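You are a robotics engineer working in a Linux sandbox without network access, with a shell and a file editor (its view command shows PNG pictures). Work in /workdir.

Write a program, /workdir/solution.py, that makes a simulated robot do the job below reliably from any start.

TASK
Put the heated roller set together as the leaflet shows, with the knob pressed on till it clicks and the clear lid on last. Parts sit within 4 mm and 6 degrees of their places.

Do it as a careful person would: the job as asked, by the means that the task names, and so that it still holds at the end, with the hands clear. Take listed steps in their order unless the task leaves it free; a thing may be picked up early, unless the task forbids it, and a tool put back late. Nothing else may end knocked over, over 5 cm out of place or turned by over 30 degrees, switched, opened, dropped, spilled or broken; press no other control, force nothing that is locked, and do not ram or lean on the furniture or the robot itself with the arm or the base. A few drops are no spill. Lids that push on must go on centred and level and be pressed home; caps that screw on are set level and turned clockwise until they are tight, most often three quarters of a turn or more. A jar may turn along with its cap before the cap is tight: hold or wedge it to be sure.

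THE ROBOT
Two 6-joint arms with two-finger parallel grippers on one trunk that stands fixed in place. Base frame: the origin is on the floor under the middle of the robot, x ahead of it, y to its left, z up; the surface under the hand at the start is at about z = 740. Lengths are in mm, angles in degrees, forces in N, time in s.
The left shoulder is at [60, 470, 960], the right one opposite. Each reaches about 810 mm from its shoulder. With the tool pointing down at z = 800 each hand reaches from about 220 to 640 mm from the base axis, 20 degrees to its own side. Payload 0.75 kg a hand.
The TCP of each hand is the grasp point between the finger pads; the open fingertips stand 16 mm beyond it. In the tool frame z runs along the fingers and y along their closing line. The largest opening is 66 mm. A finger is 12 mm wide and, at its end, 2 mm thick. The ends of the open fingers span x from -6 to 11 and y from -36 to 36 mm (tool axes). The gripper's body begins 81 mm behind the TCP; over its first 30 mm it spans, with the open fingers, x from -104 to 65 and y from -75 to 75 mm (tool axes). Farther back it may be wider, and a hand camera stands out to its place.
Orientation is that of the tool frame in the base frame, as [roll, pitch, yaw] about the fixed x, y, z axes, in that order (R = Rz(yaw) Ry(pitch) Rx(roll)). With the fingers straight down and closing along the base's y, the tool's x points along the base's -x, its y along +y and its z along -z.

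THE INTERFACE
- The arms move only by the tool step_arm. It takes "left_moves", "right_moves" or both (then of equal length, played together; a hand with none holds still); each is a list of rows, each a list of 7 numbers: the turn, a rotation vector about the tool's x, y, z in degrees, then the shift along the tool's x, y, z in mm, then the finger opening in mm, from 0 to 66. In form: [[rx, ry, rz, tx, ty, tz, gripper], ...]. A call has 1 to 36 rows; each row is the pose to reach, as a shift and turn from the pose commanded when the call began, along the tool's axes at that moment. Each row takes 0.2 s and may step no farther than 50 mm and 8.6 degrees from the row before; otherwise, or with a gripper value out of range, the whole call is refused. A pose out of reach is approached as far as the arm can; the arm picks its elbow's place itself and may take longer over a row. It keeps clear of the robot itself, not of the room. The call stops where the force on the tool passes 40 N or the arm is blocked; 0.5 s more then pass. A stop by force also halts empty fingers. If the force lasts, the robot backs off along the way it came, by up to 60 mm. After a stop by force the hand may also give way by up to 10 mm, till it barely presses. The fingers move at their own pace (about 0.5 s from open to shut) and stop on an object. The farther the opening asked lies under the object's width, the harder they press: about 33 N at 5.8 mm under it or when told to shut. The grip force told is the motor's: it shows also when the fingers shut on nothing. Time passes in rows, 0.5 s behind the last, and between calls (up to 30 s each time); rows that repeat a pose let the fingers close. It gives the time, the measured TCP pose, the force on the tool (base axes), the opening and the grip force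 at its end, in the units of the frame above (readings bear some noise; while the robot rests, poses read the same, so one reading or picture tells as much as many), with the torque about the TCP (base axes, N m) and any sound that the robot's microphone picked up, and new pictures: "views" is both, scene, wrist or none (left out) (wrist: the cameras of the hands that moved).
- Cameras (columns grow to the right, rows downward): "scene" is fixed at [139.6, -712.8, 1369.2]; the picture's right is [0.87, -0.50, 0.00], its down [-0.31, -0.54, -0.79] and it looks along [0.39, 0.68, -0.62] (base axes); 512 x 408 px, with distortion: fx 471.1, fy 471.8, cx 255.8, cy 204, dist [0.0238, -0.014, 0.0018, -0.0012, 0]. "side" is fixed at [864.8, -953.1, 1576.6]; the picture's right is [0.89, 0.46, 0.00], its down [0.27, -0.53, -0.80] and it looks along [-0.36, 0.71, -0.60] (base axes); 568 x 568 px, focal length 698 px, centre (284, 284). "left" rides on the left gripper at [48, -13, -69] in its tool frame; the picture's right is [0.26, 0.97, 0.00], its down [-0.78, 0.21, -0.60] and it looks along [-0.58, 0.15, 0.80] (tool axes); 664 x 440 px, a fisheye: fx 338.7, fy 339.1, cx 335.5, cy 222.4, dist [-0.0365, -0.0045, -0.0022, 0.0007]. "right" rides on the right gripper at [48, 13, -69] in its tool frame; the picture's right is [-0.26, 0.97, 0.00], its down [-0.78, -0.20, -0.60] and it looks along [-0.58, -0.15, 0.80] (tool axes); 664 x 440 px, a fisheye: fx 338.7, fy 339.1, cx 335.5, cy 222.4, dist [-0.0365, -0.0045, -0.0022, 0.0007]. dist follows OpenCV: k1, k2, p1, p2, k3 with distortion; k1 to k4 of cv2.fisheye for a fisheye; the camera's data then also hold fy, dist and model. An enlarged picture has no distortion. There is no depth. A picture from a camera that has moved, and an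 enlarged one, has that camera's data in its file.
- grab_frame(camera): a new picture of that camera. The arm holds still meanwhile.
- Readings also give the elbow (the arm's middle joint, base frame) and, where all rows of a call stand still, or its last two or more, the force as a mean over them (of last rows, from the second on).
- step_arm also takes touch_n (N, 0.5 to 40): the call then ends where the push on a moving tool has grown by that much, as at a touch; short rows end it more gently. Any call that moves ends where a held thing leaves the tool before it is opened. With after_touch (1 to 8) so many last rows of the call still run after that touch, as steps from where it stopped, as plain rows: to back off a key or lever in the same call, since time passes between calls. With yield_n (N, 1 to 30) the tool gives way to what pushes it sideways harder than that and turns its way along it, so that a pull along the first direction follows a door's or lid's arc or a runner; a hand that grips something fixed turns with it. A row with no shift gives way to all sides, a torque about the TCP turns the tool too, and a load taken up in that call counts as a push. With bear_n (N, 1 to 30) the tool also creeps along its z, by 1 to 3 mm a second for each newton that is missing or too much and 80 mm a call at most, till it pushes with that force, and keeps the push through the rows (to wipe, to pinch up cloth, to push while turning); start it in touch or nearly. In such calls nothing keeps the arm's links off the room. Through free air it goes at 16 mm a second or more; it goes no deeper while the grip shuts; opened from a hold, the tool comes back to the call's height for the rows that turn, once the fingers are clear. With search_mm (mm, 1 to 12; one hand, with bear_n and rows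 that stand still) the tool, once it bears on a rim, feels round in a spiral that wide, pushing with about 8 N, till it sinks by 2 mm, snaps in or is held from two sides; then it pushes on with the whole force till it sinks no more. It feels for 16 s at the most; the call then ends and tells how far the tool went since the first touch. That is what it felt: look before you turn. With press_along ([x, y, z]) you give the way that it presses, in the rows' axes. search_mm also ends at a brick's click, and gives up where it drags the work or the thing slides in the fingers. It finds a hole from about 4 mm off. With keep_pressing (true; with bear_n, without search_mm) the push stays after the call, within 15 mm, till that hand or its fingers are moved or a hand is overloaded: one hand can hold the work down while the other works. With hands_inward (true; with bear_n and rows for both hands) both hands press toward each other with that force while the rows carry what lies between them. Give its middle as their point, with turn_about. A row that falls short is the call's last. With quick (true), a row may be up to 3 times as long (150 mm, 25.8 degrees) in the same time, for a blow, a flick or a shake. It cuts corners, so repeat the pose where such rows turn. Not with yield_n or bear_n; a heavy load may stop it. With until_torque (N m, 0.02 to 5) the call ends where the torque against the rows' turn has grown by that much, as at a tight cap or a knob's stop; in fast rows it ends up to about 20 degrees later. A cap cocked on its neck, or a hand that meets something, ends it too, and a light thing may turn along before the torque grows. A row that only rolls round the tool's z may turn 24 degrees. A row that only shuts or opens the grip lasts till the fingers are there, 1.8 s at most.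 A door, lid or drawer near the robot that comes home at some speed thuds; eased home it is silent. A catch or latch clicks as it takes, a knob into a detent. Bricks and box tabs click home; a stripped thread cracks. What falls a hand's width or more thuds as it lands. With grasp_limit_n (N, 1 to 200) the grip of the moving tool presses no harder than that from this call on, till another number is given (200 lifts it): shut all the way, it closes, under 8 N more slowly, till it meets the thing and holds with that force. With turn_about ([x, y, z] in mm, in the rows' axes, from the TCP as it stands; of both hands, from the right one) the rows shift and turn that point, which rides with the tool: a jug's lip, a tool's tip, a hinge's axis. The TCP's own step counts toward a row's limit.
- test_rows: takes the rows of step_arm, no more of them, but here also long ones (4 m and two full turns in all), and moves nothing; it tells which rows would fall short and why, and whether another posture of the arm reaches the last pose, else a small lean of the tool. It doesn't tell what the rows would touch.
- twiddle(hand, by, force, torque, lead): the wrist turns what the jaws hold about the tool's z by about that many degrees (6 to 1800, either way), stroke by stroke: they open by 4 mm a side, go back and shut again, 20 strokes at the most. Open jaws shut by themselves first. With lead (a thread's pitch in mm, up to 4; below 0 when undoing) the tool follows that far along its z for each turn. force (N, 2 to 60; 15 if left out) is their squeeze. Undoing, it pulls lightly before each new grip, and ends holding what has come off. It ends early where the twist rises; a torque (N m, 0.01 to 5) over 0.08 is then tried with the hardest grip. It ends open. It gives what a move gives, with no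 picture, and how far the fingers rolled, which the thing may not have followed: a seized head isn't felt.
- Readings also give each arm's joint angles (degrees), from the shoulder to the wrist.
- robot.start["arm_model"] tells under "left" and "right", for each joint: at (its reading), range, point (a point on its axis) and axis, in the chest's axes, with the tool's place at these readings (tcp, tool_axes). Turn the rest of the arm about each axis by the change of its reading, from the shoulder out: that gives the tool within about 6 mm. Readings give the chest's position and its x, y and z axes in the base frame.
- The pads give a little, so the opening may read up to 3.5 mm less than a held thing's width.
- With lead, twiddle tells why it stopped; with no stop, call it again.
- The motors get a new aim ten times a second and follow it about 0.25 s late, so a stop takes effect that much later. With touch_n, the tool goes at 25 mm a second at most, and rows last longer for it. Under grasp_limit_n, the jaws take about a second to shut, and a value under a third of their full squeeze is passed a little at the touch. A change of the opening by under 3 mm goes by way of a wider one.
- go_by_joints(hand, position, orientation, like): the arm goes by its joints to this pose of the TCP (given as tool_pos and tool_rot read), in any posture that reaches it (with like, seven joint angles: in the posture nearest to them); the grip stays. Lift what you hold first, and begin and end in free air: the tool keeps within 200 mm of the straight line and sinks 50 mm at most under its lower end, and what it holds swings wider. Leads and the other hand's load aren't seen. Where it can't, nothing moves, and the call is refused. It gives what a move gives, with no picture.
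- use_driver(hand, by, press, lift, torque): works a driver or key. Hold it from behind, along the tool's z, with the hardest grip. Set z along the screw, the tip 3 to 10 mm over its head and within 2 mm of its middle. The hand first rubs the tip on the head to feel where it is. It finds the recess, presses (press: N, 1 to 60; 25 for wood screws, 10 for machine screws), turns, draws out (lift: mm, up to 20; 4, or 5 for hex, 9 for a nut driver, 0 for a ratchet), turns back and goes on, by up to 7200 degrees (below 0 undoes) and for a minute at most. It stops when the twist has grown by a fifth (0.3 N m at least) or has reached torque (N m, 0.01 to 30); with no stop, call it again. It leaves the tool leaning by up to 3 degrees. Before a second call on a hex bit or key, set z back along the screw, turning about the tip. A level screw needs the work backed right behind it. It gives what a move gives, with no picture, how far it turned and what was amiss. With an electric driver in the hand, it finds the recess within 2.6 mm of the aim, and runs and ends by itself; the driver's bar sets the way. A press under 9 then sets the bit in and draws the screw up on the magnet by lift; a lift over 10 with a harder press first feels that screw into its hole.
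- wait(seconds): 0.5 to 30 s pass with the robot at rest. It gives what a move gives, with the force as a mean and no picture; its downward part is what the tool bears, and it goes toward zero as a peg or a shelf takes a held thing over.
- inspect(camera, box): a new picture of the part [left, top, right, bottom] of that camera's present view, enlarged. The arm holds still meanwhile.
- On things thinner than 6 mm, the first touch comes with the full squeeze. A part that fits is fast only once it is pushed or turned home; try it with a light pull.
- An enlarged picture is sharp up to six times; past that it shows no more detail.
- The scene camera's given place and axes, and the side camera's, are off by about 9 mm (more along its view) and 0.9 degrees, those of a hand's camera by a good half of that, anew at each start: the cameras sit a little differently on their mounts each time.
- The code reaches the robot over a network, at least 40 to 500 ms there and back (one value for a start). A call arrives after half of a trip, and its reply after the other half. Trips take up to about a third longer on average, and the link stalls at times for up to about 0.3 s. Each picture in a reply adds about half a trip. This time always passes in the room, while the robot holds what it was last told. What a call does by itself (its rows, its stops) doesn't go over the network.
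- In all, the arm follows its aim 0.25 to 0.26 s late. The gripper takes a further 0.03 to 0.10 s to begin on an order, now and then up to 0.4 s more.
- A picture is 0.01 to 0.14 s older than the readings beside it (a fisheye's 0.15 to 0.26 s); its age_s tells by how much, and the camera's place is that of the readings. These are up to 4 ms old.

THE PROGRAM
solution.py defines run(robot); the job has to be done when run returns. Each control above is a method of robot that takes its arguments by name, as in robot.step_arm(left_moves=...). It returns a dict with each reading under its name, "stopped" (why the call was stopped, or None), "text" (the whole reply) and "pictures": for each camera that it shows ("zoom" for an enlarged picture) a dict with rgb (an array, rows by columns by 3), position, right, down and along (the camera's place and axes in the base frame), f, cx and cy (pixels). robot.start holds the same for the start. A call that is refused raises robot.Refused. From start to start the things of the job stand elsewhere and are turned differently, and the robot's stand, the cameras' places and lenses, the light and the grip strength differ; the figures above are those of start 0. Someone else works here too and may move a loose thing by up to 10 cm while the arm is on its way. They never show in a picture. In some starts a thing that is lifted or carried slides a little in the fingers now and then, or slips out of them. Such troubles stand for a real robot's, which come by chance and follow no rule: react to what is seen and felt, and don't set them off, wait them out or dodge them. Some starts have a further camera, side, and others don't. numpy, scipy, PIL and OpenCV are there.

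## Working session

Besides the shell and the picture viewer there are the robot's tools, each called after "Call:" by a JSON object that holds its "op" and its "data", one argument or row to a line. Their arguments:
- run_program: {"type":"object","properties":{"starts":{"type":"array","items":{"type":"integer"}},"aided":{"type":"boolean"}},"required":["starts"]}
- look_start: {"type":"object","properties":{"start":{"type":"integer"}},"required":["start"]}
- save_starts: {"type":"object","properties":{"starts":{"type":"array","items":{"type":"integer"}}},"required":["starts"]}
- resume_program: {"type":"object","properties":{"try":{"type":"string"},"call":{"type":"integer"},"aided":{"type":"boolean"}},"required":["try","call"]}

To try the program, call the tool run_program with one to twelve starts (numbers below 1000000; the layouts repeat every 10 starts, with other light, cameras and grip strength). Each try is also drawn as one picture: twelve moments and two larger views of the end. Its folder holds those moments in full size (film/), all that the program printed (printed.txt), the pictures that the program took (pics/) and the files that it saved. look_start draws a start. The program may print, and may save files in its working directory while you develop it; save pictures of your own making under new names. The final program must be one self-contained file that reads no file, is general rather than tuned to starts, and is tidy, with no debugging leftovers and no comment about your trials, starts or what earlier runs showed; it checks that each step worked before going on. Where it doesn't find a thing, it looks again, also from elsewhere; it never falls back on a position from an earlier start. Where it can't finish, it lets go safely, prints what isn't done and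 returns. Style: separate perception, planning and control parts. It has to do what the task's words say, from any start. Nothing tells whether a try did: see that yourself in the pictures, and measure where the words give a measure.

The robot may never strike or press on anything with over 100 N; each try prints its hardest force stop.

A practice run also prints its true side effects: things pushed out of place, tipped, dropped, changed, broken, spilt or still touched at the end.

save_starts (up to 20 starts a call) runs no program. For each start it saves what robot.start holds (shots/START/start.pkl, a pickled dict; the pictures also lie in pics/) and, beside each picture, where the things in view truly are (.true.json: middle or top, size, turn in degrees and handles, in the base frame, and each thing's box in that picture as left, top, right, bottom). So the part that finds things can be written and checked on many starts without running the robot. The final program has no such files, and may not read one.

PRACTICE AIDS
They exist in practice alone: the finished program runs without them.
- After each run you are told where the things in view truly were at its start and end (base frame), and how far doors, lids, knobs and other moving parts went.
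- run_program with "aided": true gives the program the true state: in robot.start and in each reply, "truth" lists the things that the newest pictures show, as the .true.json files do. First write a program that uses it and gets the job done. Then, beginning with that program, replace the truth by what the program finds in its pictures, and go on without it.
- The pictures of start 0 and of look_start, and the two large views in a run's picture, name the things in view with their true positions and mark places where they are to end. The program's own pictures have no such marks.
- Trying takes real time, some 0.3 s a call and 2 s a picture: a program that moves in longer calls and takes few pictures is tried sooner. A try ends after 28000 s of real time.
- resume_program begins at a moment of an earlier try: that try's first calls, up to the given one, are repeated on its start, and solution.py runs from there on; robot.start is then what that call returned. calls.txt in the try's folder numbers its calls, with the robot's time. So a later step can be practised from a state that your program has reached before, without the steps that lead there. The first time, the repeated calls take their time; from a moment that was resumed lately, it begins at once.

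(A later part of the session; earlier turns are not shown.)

```bash
cd /workdir; cat src/30_things.py src/50_scene.py
```

```text
# ======================================================================================
# What is known of the roller set
# ======================================================================================

class Kind:
    """A kind of part. Its frame lies in its middle, with z up as the part sits in the heater.

    Twins are the turns that leave it looking the same, rests the ways it can lie, and grips the tool's
    poses in its frame, each with a cost. Its entries are the heights over its place at which it has to be
    lined up. It may be let go there as high as its slack, or at one of its slants, and drops home.
    """

    def __init__(self, name, colour, shape, twins, rests, grips, grip_width, entries,
                 slack=2.8, slants=(), release_room=7.0, features=None):
        self.name, self.colour, self.shape, self.features = name, colour, shape, features or [shape]
        self.twins, self.rests = twins, [rot(EZ, yaw) @ R for R, yaws in rests for yaw in yaws]
        self.uprights = [R for R in self.rests if R[2, 2] > 0.9]
        self.slack, self.slants, self.release_opening = slack, [(np.eye(4), 0.0), *slants], grip_width + release_room
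        body = np.concatenate([hand_points(side, grip_width) for side in SIDE_SIGN])
        body = body[body[:, 2] < -30]
        clear = [(T, cost) for T, cost in grips if shape.distance(apply(T, body)).min() > 3]
        self.grips, self.grip_cost = map(np.array, zip(*clear))
        self.grip_width, self.entries, self.hover_height = grip_width, entries, entries[0] + 12
        self.width, self.length, self.height = np.ptp(shape.corners, axis=0)
        self.radius, self.round = norm(shape.corners).max(), len(twins) > 2

    def standing_on(self, point, R=np.eye(3)):
        """The part's pose when turned by R, with its middle over the point and its lowest spot level with it."""
        return pose(point - EZ * (self.shape.corners @ R[2]).min(), R)

    def foot(self, T):
        """The frame under the part's middle, level with its lowest spot."""
        return shifted(T, EZ * (self.shape.corners @ T[2, :3]).min())

    def misfit(self, T, place):
        """How far a pose is from a place: across, in height and in turn."""
        twins = place @ self.twins
        turns = angle(T[:3, 2], twins[:, :3, 2]) if self.round else norm(offset(T, twins)[:, 3:])
        return np.array([norm(T[:2, 3] - place[:2, 3]), abs(T[2, 3] - place[2, 3]), turns.min()])


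def centred(pieces):
    top = max(piece[:, 2].max() for piece in pieces)
    return [piece - EZ * top / 2 for piece in pieces]


def grips(holds, leans):
    """Grips that close along x and lean toward y; a hold is (y, z, how far out on the pads it lies, cost)."""
    return [(pose((0, y, z), hand_turn(90, lean, roll)) @ pose((-2, 0, -out)),
             cost + min(lean / 70, 1) ** 2 + roll / 400)
            for y, z, out, cost in holds for lean in leans for roll in (0, 180)]


UPRIGHT, ON_SIDE, ON_HEAD = rot(EX, [0, 90, 180])
HALF_TURNS, ALL_ROUND = spin(EZ, [0, 180]), spin(EZ, np.arange(0, 360, 15))
LEANS = (0, 12, 22, 30, 38, 45, 51, 57, 63, 69)
RACK_PLATE, RACK_OVERTURNED = 5.6, 138


def roller(name, colour, radius):
    flanges = [lathe([(radius - 1, 31 * s), (radius, 30 * s), (radius, 26.8 * s)], sides=32) for s in (1, -1)]
    body, bore = (lathe([(r, -z), (r, z)], sides=32) for r, z in ((radius - 1.3, 26.8), (0.45 * radius, 31.1)))
    shape, twins = Shape(flanges + [body, bore], colour, step=2.5), np.r_[ALL_ROUND, ALL_ROUND @ pose(R=ON_HEAD)]
    rests = [(UPRIGHT, [0]), (ON_SIDE, range(0, 180, 30))]
    by_end = grips([(0, 17, 3, 0), (0, 22, 6, 0.3), (0, 22, 11, 0.9)], LEANS)
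    by_middle = grips([(0, 0, 5, 0), (0, 0, 10, 0.5)], [90])
    return Kind(name, colour, shape, twins, rests, by_end + by_middle, grip_width=1.9 * radius, entries=[50], slack=13)


def clip():
    outer = [(3.1, 0), (8.8, 0), (13.2, 6), (14.7, 13), (13, 20.3), (7.6, 26.5), (0, 26.5)]
    inner = [(3.1, 3), (7.5, 3), (11, 7.5), (12, 13), (10.5, 18.5), (6, 23.2), (0, 23.2)]
    jaw = [outer[k:k + 2] + inner[k:k + 2] for k in range(6)]
    wing = [(7.6, 26.5), (9.4, 37.6), (6.8, 37.6), (4.1, 26.5)]
    shape = Shape(centred(mirrored([prism(quad, (-9, 9)) for quad in jaw + [wing]])), "amber")
    rests = [(UPRIGHT, range(0, 180, 30)), (ON_SIDE, range(0, 360, 30)), (rot(EY, 102), range(0, 360, 30)),
             (ON_HEAD, range(0, 180, 30))]
    by_wings = grips([(0, 18, 8, 0), (-4, 18, 8, 0.4), (-6, 18, 9, 0.9)], LEANS + (90,))
    by_hinge = [(spin(EZ, 90) @ T, cost) for T, cost in grips([(0, 5, 7, 3), (0, 5, 11, 3.5)], range(35, 160, 15))]
    return Kind("clip", "amber", shape, HALF_TURNS, rests, by_wings + by_hinge,
                grip_width=18.8, entries=[20.5], slack=4.5)


def rack():
    plate = box((-20.3, 20.3), (-45.8, 45.8), (0, RACK_PLATE))
    rail = prism([(s * x, z) for x, z in ((2.1, RACK_PLATE), (2.1, 21.5), (0.9, 25)) for s in (1, -1)], (-44, 44))
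    fins = [np.r_[box((-12, 12), (y - 0.8, y + 0.8), (RACK_PLATE, 11)), box((-12, 12), [y], [15.5])]
            for y in range(-44, 45, 22)]
    rests = [(UPRIGHT, range(0, 180, 15)), (rot(EY, 45), range(0, 360, 30))]  # from this slant it falls upright
    by_rail = grips([(-11, 7.5, 9, 0), (-33, 7.5, 9, 1.5)], LEANS[:8])
    by_plate = [(pose((0, 0, -9.7), rot(EY, 90)) @ T, cost)
                for T, cost in grips([(-11, 16, 10, 3)], range(-30, 31, 15))]
    return Kind("rack", "grey", Shape(centred([plate, rail] + fins), step=3), HALF_TURNS, rests, by_rail + by_plate,
                grip_width=4.2, entries=[7], slack=4)


def knob():
    shape = Shape(centred([lathe([(12.85, 0), (12.85, 17.8), (12.2, 18.8)], sides=32)]))
    rests = [(UPRIGHT, [0]), (ON_SIDE, range(0, 360, 30))]
    by_top = grips([(0, 3, 9, 0), (0, 4, 12, 0.6)], LEANS)
    by_side = grips([(0, 0, 9, 0.5)], [90]) + grips([(0, -4, 11, 1)], (125, 135))
    return Kind("knob", "slate", shape, ALL_ROUND, rests, by_top + by_side, grip_width=25.7, entries=[11], slack=6)


def lid():
    shell, handle = centred([box((-83, 83), (-123, 123), (0, 82)),
                             prism([(-7, 82), (7, 82), (7, 101), (4, 104), (-4, 104), (-7, 101)], (-35, 35))])
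    rims = Drawing([rectangle((-82, 82), (-122, 122), z) for z in (-51, 29)], "bright line", step=8)
    near_edge = pose(shell.min(0) * (1, 0, 1))
    slants = [(near_edge @ spin(EY, -tilt) @ inv(near_edge), 2.5 + tilt / 2) for tilt in (2, 4, 6, 8)]
    by_handle = grips([(y, 43.5, 8, (y / 16) ** 2) for y in (0, -10, -20, -27)], LEANS)
    return Kind("lid", "clear", Shape([shell, handle], step=20), HALF_TURNS, [(UPRIGHT, range(0, 180, 15))], by_handle,
                grip_width=14, entries=[70, 9], slants=slants, release_room=26,
                features=[rims, Shape([handle], step=4)])


LARGE, MEDIUM, SMALL = (roller("large roller", "purple", 18.9), roller("medium roller", "teal", 15.8),
                        roller("small roller", "pink", 12.6))
CLIP, RACK, KNOB, LID = clip(), rack(), knob(), lid()

# The heater's frame: origin on the deck, x away from the dial, y along the rows of posts.
MAT_LEVEL, TABLE_LEVEL, BODY_LEVEL, WELL_FLOOR, POST_HEIGHT = -45.0, -53.0, -9.0, 0.9, 50.0
POSTS = {LARGE: [(53.0, 87.0 - 58 * k) for k in range(4)],
         MEDIUM: [(0.0, 90.0 - 53 * k) for k in range(3)],
         SMALL: [(-50.0, 90.0 - 53 * k) for k in range(3)]}
RING_RADIUS = {LARGE: 18.0, MEDIUM: 15.0, SMALL: 12.0}
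RINGS = [Drawing([disc(RING_RADIUS[kind] + s * 2.9, 0, post, 36)[::s] for post in posts for s in (1, -1)],
                 kind.colour, step=9) for kind, posts in POSTS.items()]
WELL, SHAFT, DECK = np.array([-21.5, -78.9]), np.array([-103.8, -77.2]), np.array([2.7, 0.0])
HEATER_PLAN = np.array([[-128, 90], [-130, 130]])
DECK_PLAN, WELL_PLAN = ((-75.4, 81.2), (-118.8, 118.8)), ((-72, 29.5), (-103.5, -54.5))
HEATER_BODY = Shape([box(*HEATER_PLAN, (MAT_LEVEL, BODY_LEVEL)), box(*DECK_PLAN, (BODY_LEVEL, 0))], step=50)
DECK_EDGE = Shape([box(*DECK_PLAN, (BODY_LEVEL, -0.9))], step=7)
HEATER_PIECES = HEATER_BODY.pieces + [box(*WELL_PLAN, (0, 7)), lathe([(3.5, BODY_LEVEL), (3.5, 2)], SHAFT)] + [
    lathe([(0.4 * RING_RADIUS[kind], z) for z in (0, POST_HEIGHT)], post) for kind in POSTS for post in POSTS[kind]]

# The parts' places, in the order of the leaflet.
PLACES = [(kind, kind.standing_on(np.array([*point, level]), R)) for kind, points, level, R in
          [(kind, posts, 0, UPRIGHT) for kind, posts in POSTS.items()]
          + [(RACK, [WELL], WELL_FLOOR, rot(EZ, 90)),
             (CLIP, [WELL + (x, 0) for x in (33, 11, -11, -33)], WELL_FLOOR + RACK_PLATE, rot(EZ, 90)),
             (KNOB, [SHAFT], BODY_LEVEL, UPRIGHT), (LID, [DECK], BODY_LEVEL, UPRIGHT)] for point in points]

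# The bench, in the frame that the heater has at first, and the leaflet in the frame of its foot.
MAT, MAT_BORDER, TABLE = np.array([[-228, 102], [-391, 391]]), 6.5, np.array([[-277, 420], [-605, 545]])
BASKET = box((108, 340), (-620, -425), (TABLE_LEVEL, TABLE_LEVEL + 110))
WALL = box((-800, 800), (560, 700), (TABLE_LEVEL, 700))
LEAFLET_WIDTH, LEAFLET_SLOPE, LEAFLET_DEPTH = 420.0, 1.85, 145.0


def within(area, points, margin=0.0):
    return ((points[..., :2] > area[:, 0] + margin) & (points[..., :2] < area[:, 1] - margin)).all(-1)


def ground_level(points):
    return np.where(within(MAT, points), MAT_LEVEL, TABLE_LEVEL)


# ======================================================================================
# Perception: finding the parts on the bench
# ======================================================================================

def shade(rgb):
    """A colour as the logarithms of red over green, of blue over green and of its brightness."""
    return np.log(np.asarray(rgb, np.float32) + 4) @ np.float32([[1, 0, 1 / 3], [-1, -1, 1 / 3], [0, 1, 1 / 3]])


# Shades as against the mat's.
MAT_SHADE, BORDER_SHADE, TABLE_SHADE = np.float32([(0, 0, 0), (0.27, -0.45, 0.3), (0.06, -0.15, 0.4)])
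SHADES = dict(purple=(0.36, 0.37, 0), teal=(-0.6, -0.18, -0.1), pink=(0.6, 0.06, 0), amber=(0.4, -0.85, -0.1),
              grey=(0.11, -0.13, 0.4), slate=(0.14, -0.03, -0.27), paper=(0.07, -0.22, 0.85))
SHADE_SCALE = np.float32([1, 1, 0.1])


def contrast(distance, inner, outer):
    """A template that gives the mean within the inner distance less the mean from there to the outer one."""
    inside, round_it = distance <= inner, (distance > inner) & (distance < outer)
    return inside / inside.sum() - round_it / round_it.sum()


class Overview:
    """The bench as seen from above, put together from pictures; its rows run along the bench's x."""

    CELL = 2.5
    IN_THE_WAY = Shape([HEATER_BODY.pieces[0], box((-66, 74), (-108, 108), (0, 62))], step=50)

    def __init__(self, pictures, bench):
        self.pictures, self.frame, self.heater = pictures, bench.frame, bench.heater
        self.cells = level_grid(np.eye(4), np.arange(-310, 260, self.CELL), np.arange(-630, 570, self.CELL))
        bare = np.where(within(MAT, self.cells)[..., None], BORDER_SHADE, TABLE_SHADE)
        self.bare = blurred(np.where(within(MAT, self.cells, MAT_BORDER)[..., None], MAT_SHADE, bare), 1)
        likeness = self._merge(ground_level(self.cells) + 4, self._likeness)
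        self.likeness = dict(zip(SHADES, np.moveaxis(likeness, -1, 0)))

    def _merge(self, level, measure):
        """A measure's mean over the pictures at a level; near and steep views count most."""
        points = apply(self.frame, self.cells + EZ * np.asarray(level)[..., None])
        local, total, weights = apply(inv(self.heater), points), 0.0, 0.01
        for picture in self.pictures:
            sight = picture.eye - points
            reach = norm(sight)
            steepness, nearness = sight[..., 2] / reach, np.minimum(300 / reach, 1)
            weight = picture.sample(picture.clear, points) * steepness ** 2 * nearness ** 2
            near = (weight > 0) & (norm(local) < 400)
            weight[near] *= ~self.IN_THE_WAY.hides(apply(inv(self.heater), picture.eye), local[near], 3.0)
            value, weight = measure(picture, points, weight)
            total, weights = total + value * np.float32(weight)[..., None], weights + weight
        return total / weights[..., None]

    def _likeness(self, picture, points, weight):
        """For each shade, how far a cell has gone toward it from the bare bench's, in this picture's light."""
        odd = blurred(picture.sample(shade(picture.rgb), points), 0.7) - self.bare
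        weight = weight * within(TABLE, self.cells, 2)
        sure = (weight > 0.1 * weight.max()) & (self.cells[..., 0] < MAT[0, 1])
        if sure.sum() < 500:
            return np.zeros(len(SHADES)), 0 * weight
        odd -= np.median(odd[sure], 0)
        plain = (sure & (norm(odd / (0.09, 0.09, 0.5)) < 1))[::4, ::4, None]
        odd -= cv2.resize(blurred(odd[::4, ::4] * plain, 5) / (blurred(plain, 5)[..., None] + 0.02), odd.shape[1::-1])
        odd *= SHADE_SCALE
        full = (np.float32(list(SHADES.values())) - self.bare[..., None, :]) * SHADE_SCALE
        size, toward = np.einsum("...k,...k", full, full), np.einsum("...sk,...k->...s", full, odd)
        share = np.clip(toward / (size + 0.001), 0, 1.5)
        astray = (odd ** 2).sum(-1)[..., None] - 2 * share * toward + share ** 2 * size
        return np.minimum(share, 1) / (1 + (astray / (0.002 + 0.05 * size)) ** 2), weight

    def _matches(self, view, template, size, yaws, count, apart):
        """The best places for a template, as poses in the bench's frame."""
        steps = self.CELL * np.arange(-(size // self.CELL), size // self.CELL + 1)
        plane = level_grid(np.eye(4), steps, steps)
        kernels = (np.float32(template(plane @ rot(EZ, yaw))) for yaw in yaws)
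        scores = np.array([cv2.filter2D(np.float32(view), -1, k, borderType=cv2.BORDER_CONSTANT) for k in kernels])
        best, matches = scores.max(0), []
        for _ in range(count):
            at = np.unravel_index(best.argmax(), best.shape)
            matches.append((best[at], pose(self.cells[at], rot(EZ, yaws[scores[:, at[0], at[1]].argmax()]))))
            best[norm(self.cells - self.cells[at]) < apart] = -np.inf
        return matches

    def spots(self, kind, count):
        """Places on the ground where parts of a kind may be, with how much they look like it; best first."""
        def beyond(points):
            return (np.abs(points[..., :2]) - (kind.width / 2, kind.length / 2)).max(-1)

        def bright_lines(picture, points, weight):
            bright = picture.evened.mean(-1)
            return picture.sample(ramp(bright - cv2.medianBlur(bright, 5), 0, 0.04), points)[..., None], weight

        if kind is LID:
            matches = self._matches(4 * blurred(self._merge(MAT_LEVEL + 78, bright_lines), 1),
                                    lambda p: contrast(np.abs(beyond(p) + 1), 4, 12), 165, range(0, 180, 3), count, 12)
        elif kind is RACK:
            matches = self._matches(self.likeness[kind.colour],
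                                    lambda p: contrast(beyond(p), 0, 10), 65, range(0, 180, 10), count, 40)
< truncated lines 255-287 >
...e reached from these starts, that fits best; and the share of its outline that does."""
    fits = sorted((fit_pose(kind.features, T, pictures, (10, 6, 4), spread) for T in starts), key=lambda fit: -fit[1])
    finer = (fit_pose(kind.features, T, pictures, (5, 3, 2, 1.5), spread) for T, _ in fits[:3])
    return max(finer, key=lambda fit: fit[1])


def find_pose(kind, spot, pictures):
    """How a part lies at a spot on the ground, of all the ways it can; and the share of its outline that fits."""
    turns = [spot[:3, :3]] if kind is LID else kind.rests
    if kind is RACK:
        turns = [spot[:3, :3] @ rot(EZ, yaw) @ rot(EY, side * RACK_OVERTURNED)
                 for yaw in (0, -12, 12) for side in (0, 1, -1)]
    T, share = best_fit(kind, [kind.standing_on(spot[:3, 3], R) for R in turns], pictures, LOOSE)
    if share < 0.85:
        T, share = best_fit(kind, [T] + [shifted(T, 14 * way) for way in disc(1, 0, sides=6)], pictures, LOOSE)
    return T, share


class Part:
    """A part as last seen; its place is the one in the heater that it has been put into, if any."""

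    def __init__(self, kind, T, share):
        self.kind, self.share, self.place, self.examined = kind, share, None, False
        self.move_to(T)

    def move_to(self, T):
        """Takes a pose; a round part's turn about its own axis is chosen so that its x lies level."""
        axis = T[:3, 2]
        if self.kind.round:
            across = np.cross(EZ, axis) if abs(axis[2]) < 0.99 else np.cross(EY, axis)
            T = pose(T[:3, 3], np.stack([unit(across), np.cross(axis, unit(across)), axis], 1))
        self.pose, self.middle = T, T[:3, 3]

    def overlaps(self, other):
        mine = apply(inv(other.pose) @ self.pose, self.kind.shape.edge)
        return (other.kind.shape.distance(mine) < -4).any() or norm(self.middle - other.middle) < 15

    def __str__(self):
        return "%s at %s" % (self.kind.name, self.middle.round().astype(int))


def agreement(kind, T, pictures):
    """The share of a part's outline that fits in the better pictures, each being allowed its own small error."""
    shares = [fit_pose(kind.features, T, [picture], (3, 2, 1.5), (1, 1, 1, 1, 1, 1))[1] for picture in pictures]
    return float(np.mean(sorted(shares)[len(shares) // 2 - 1:] if len(shares) > 2 else shares or [0]))


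def refit(kind, T, pictures, spread):
    """Fits a pose that is nearly known, and searches round it if that doesn't do."""
    if not pictures:
        return T, 0.0
    fit = fit_pose(kind.features, T, pictures, (6, 4, 3, 2, 1.5, 1.5), spread, prior=T)
    if fit[1] < 0.7:
        starts = [shifted(T, 8 * way) for way in np.r_[np.eye(3), -np.eye(3)]]
        other = best_fit(kind, starts, pictures, spread)
        fit = other if other[1] > fit[1] + 0.1 else fit
    share = agreement(kind, fit[0], pictures) if len(pictures) > 1 else fit[1]
    return unspun(fit[0], T) if kind.round else fit[0], share


CHANCE = np.random.default_rng(0)


def clues(picture, kind, heater):
    """What speaks for a lost part at each pixel: its colour where no known thing has one, and edges by direction."""
    free = picture.clear.copy()
    known = [apply(part.pose, part.kind.shape.corners) for part in picture.screens if part.kind.colour in TINTS]
    for points in known + [apply(heater, disc(RING_RADIUS[k] + 3, 0, post)) for k in POSTS for post in POSTS[k]]:
        cv2.fillConvexPoly(free, cv2.convexHull(picture.project(points).astype(np.int32)), 0)
    colour = ramp(picture.evened @ TINTS[kind.colour], 0.1, 0.3) - 0.3 if kind.colour in TINTS else 0.0
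    down, right = np.gradient(picture.evened.mean(-1))
    edges = picture.clear * (right + 1j * down) ** 2 / (right ** 2 + down ** 2 + 0.03 ** 2)
    return blurred(np.dstack([colour * cv2.erode(free, None, iterations=2), edges.real, edges.imag]), 1.2)


def find_fallen(kind, near, pictures, heater, relief):
    """The pose of a part that may lie anyhow and on anything, and the share of its outline that fits.

    Guesses round the given pose are laid on the relief, and the best are bred toward the pictures' clues.
    """
    sharp = np.concatenate([np.stack([feature.edge, feature.along], 1)[feature.sharp] for feature in kind.features])
    edge, along = CHANCE.choice(sharp, 70).swapaxes(0, 1)
    maps = [clues(picture, kind, heater) for picture in pictures]

    def worth(poses):
        turns, middles, total = poses[..., :3, :3].swapaxes(-1, -2), poses[..., None, :3, 3], 0.0
        points, inner, tips = (local @ turns + middles for local in (edge, 0.85 * edge, edge + along))
        for picture, clue in zip(pictures, maps):
            across = unit(picture.project(tips) - picture.project(points)) @ (1j, -1)
            lines = picture.sample(clue, points) @ (0, 1, -1j)
            total = total + (picture.sample(clue, inner)[..., 0] + (lines * across ** 2).real).mean(-1)
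        return total

    widths = np.exp(CHANCE.uniform(np.log((8, 5)), np.log((200, 120)), (20000, 2)))
    poses = nudged(near, CHANCE.normal(size=(len(widths), 6)) * np.repeat(widths, 3, 1))
    poses[:, 2, 3] -= relief.gap(poses, edge, 0)
    poses = poses[np.argsort(-worth(poses))[:80]]
    for step in (8, 8, 6, 6, 4, 4, 3, 2):
        steps = CHANCE.normal(size=(len(poses), 40, 6)) * step * np.repeat([0.7, 45 / kind.radius], 3)
        young = nudged(poses[:, None], steps * np.linspace(0, 1.3, 40)[:, None])
        poses = young[np.arange(len(poses)), worth(young).argmax(1)]
    T, _ = best_fit(kind, poses[np.argsort(-worth(poses))[:40]], pictures, ANYHOW)
    return T, agreement(kind, T, pictures)


def find_parts(overview, bench, former=(), lost_at=None):
    """Adds to the bench the parts that it lacks: where they were, in open places, at the overview's spots or fallen."""
    for kind, count in bench.missing().items():
        views, found = [picture.behind(bench.parts) for picture in overview.pictures], []
        places = [place for place in bench.open_places() if PLACES[place][0] is kind and kind is not KNOB]

        def consider(part, bonus):
            doubts = sum(other.kind is kind and norm(other.middle - part.middle) < 10 for other in bench.doubted)
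            worth = part.share + bonus - 0.1 * doubts
            rivals = [entry for entry in found if entry[1].overlaps(part)]
            if not any(part.overlaps(other) for other in bench.parts) and all(worth > entry[0] for entry in rivals):
                found[:] = [entry for entry in found if entry not in rivals] + [(worth, part)]

        def lacking():
            return count - sum(worth > 0.95 for worth, _ in found)

        for old in (part for part in former if part.kind is kind and count):
            pictures = best_views(views, old.middle, 0.6 * kind.radius, 5)
            T, share = refit(kind, old.pose, pictures, LOOSE) if pictures else (old.pose, 0.65)
            consider(Part(kind, T, share), 0.06)
        for score, spot in overview.spots(kind, count + 4) if count else []:
            pictures = best_views(views, spot[:3, 3], 0.6 * kind.radius, 5)
            if score > 0.15 and pictures and lacking() > 0:
                consider(Part(kind, *find_pose(kind, spot, pictures)), 0.3 * score)
        if lost_at is not None and lacking() > 0:
            for T in map(bench.pose_of, places if kind.colour in TINTS else []):
                consider(Part(kind, *refit(kind, T, best_views(views, T[:3, 3], 0.6 * kind.radius, 4), IN_PLACE)), 0.15)
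            for _ in range(lacking()):
                known = bench.parts + [part for worth, part in found if worth > 0.8]
                pictures = [picture.behind(known) for picture in best_views(views, apply(bench.heater, 20 * EZ), 90, 6)]
                if pictures:
                    fallen = Part(kind, *find_fallen(kind, lost_at, pictures, bench.heater, Relief(bench.pieces())))
                    consider(fallen, -0.1 if kind is RACK else 0.15)  # the empty well looks much like the rack
        for part in [part for worth, part in sorted(found, key=lambda entry: -entry[0])[:count] if worth > 0.7]:
            part.place = next((place for place in places if bench.sits(part, place, SEEING_ERROR)), None)
            bench.parts.append(part)


def knob_pose(T, pictures):
    """The knob's pose from close views: it may stand askew, and only its hole tells its ends apart."""
    tilts = [turn_between(EZ, EZ + 0.45 * way) for way in disc(1, 0, sides=6)]
    T, _ = best_fit(KNOB, [T] + [pose(T[:3, 3], R) for R in KNOB.rests[:7] + tilts], pictures, LOOSE)
    hole_on_top = 0.0
    for picture, end in itertools.product(pictures, (1, -1)):
        hole, face = (apply(T, disc(radius, end * KNOB.height / 2)) for radius in (1.8, 7.5))
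        facing = ramp(end * T[:3, 2] @ unit(picture.eye - hole[0]), 0.25, 0.6) * picture.shows(face).all()
        darkness = 1 - picture.sample(picture.rgb, hole).mean() / max(1, picture.sample(picture.rgb, face).mean())
        hole_on_top += end * facing * np.clip(darkness - 0.1, -0.1, 0.2)
    return refit(KNOB, T @ pose(R=ON_HEAD) if hole_on_top > 0 else T, pictures, LOOSE)


def closer_pose(part, pictures, bench):
    """A loose part's pose from close views, even if it lies otherwise than was thought; and the share that fits."""
    kind = part.kind
    if kind is KNOB:
        return knob_pose(part.pose, pictures)
    fits = [refit(kind, part.pose, pictures, LOOSE)]
    if fits[0][1] < 0.75:
        spot = pose(bench.on_ground(part.middle), rot(EZ, heading(part.pose[:3, 1]) - 90))
        lying, _ = find_pose(kind, spot, pictures)
        fits.append((lying, agreement(kind, lying, pictures)))
        fits.append(find_fallen(kind, fits[0][0], pictures, bench.heater, Relief(bench.pieces(without=[part]))))
    return max(fits, key=lambda fit: fit[1])


def edges_met(kind, T, picture):
    """For each point on a part's visible edges, how clearly the picture has an edge there."""
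    found = [find_edges(picture, feature, T, 1.5) for feature in kind.features]
    _, _, miss, strength, blur, _ = map(np.concatenate, zip(*found))
    return strength * (np.abs(miss) < 2.5 * blur)


def pose_in_hand(kind, expected, picture):
    """A held part's pose in the tool frame, and the share of its edges that fit; it can slide and turn on the pads."""
    R = np.kron(np.eye(2), picture.tool[:3, :3])
    spread = R @ np.diag(np.square([6, 1.0, 6, 2, 10, 2])) @ R.T
    count = max(1, len(edges_met(kind, picture.tool @ expected, picture)))

    def fit(start, reaches):
        T, _ = fit_pose(kind.features, start, [picture], reaches, spread)
        met = edges_met(kind, T, picture)
        return unspun(T, start) if kind.round else T, met.sum() / max(count, len(met))

    T, share = fit(picture.tool @ expected, (3, 2, 1.5, 1.5))
    if share < 0.8:
        down = -picture.tool[2, :3] * (1, 0, 1)
        starts = [pose(slide * down, rot(EY, turn)) for slide in range(0, 36, 5) for turn in (-10, 0, 10)]
        starts += [pose((-6, 0, 0)), pose((6, 0, 0)), *spin(EX, [-6, -3, 3, 6])]
        starts += list(spin(EY, [-70, -55, -40, -25, 25, 40, 55, 70]))
        rough = [fit(picture.tool @ start @ expected, (5, 3, 2)) for start in starts]
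        rough.sort(key=lambda found: -found[1])
        other = max((fit(start, (3, 2, 1.5, 1.5)) for start, _ in rough[:4]), key=lambda found: found[1])
        print('     ', offset(T, other[0]).round(1), '%.2f -> %.2f' % (share, other[1])) if other[1] > share + 0.04 else None  #D
        T, share = other if other[1] > max(share + 0.1, 0.55) else (T, share)
    return inv(picture.tool) @ T, share


class Bench:
    """What is known of the bench: where it lies, and where the heater, the leaflet and the parts are."""

    def __init__(self, heater):
        self.frame = self.heater = heater
        self.leaflet, self.parts, self.doubted = None, [], []

    def pieces(self, without=()):
        """All that stands on the bench, as convex pieces; until it has been looked over, all that may."""
        local = [box(*TABLE, [TABLE_LEVEL]), box(*MAT, [MAT_LEVEL]), BASKET, WALL]
        foot, half = self.leaflet, LEAFLET_WIDTH / 2 + 3
        if foot is None:
            local.append(box(*TABLE, [MAT_LEVEL + LID.height]))
            foot, half = pose((115, 0, TABLE_LEVEL)), 350
        local += [apply(foot, box((x - 3, 2 * LEAFLET_DEPTH), (-half, half), [LEAFLET_SLOPE * (x + 8)]))
                  for x in np.arange(0, LEAFLET_DEPTH, 8)]
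        things = [(self.frame, local), (self.heater, HEATER_PIECES), (np.eye(4), PLATFORM.pieces)]
        things += [(part.pose, part.kind.shape.pieces) for part in self.parts if part not in without]
        return [apply(T, piece) for T, pieces in things for piece in pieces]

    def others(self, part=None):
        return [other for other in self.parts if other is not part]

    def loose(self, kind=None):
        return [part for part in self.parts if part.place is None and kind in (None, part.kind)]

    def placed(self):
        return [part for part in self.parts if part.place is not None]

    def missing(self):
        """How many parts of each kind aren't known of."""
        return {kind: sum(k is kind for k, _ in PLACES) - sum(part.kind is kind for part in self.parts)
                for kind in (LID, LARGE, MEDIUM, SMALL, CLIP, RACK, KNOB)}

    def open_places(self):
        return [place for place in range(len(PLACES)) if all(part.place != place for part in self.parts)]

    def pose_of(self, place):
        """Where a part has to go; the clips' places go with the rack as it lies."""
        kind, T = PLACES[place]
        for rack in self.parts:
            if kind is CLIP and rack.kind is RACK and rack.place is not None:
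                off = offset(self.pose_of(rack.place), rack.pose)
                return shifted(self.heater @ T, off[:3] * (1, 1, 0))
        return self.heater @ T

    def move_heater(self, heater):
        """Takes a new pose of the heater, and of the parts in it."""
        heater = pose((*heater[:2, 3], self.heater[2, 3]), rot(EZ, heading(heater[:3, 0])))
        for part in self.placed():
            part.move_to(heater @ inv(self.heater) @ part.pose)
        self.heater = heater

    def strays(self):
        """The loose parts that lie on the heater or lean on it."""
        def on_heater(part):
            points = apply(inv(self.heater) @ part.pose, part.kind.shape.edge)
            return (within(HEATER_PLAN, points, 6) & (points[:, 2] > BODY_LEVEL - 5)).any()

        return list(filter(on_heater, self.loose()))

    def on_ground(self, point):
        local = apply(inv(self.frame), point)
        return apply(self.frame, [*local[:2], ground_level(local)])

    def sits(self, part, place, leeway=0.0):
        """Whether a part lies in a place, well within what is allowed but for the leeway."""
        return bool((part.kind.misfit(part.pose, self.pose_of(place)) < SEATED + leeway).all())
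```

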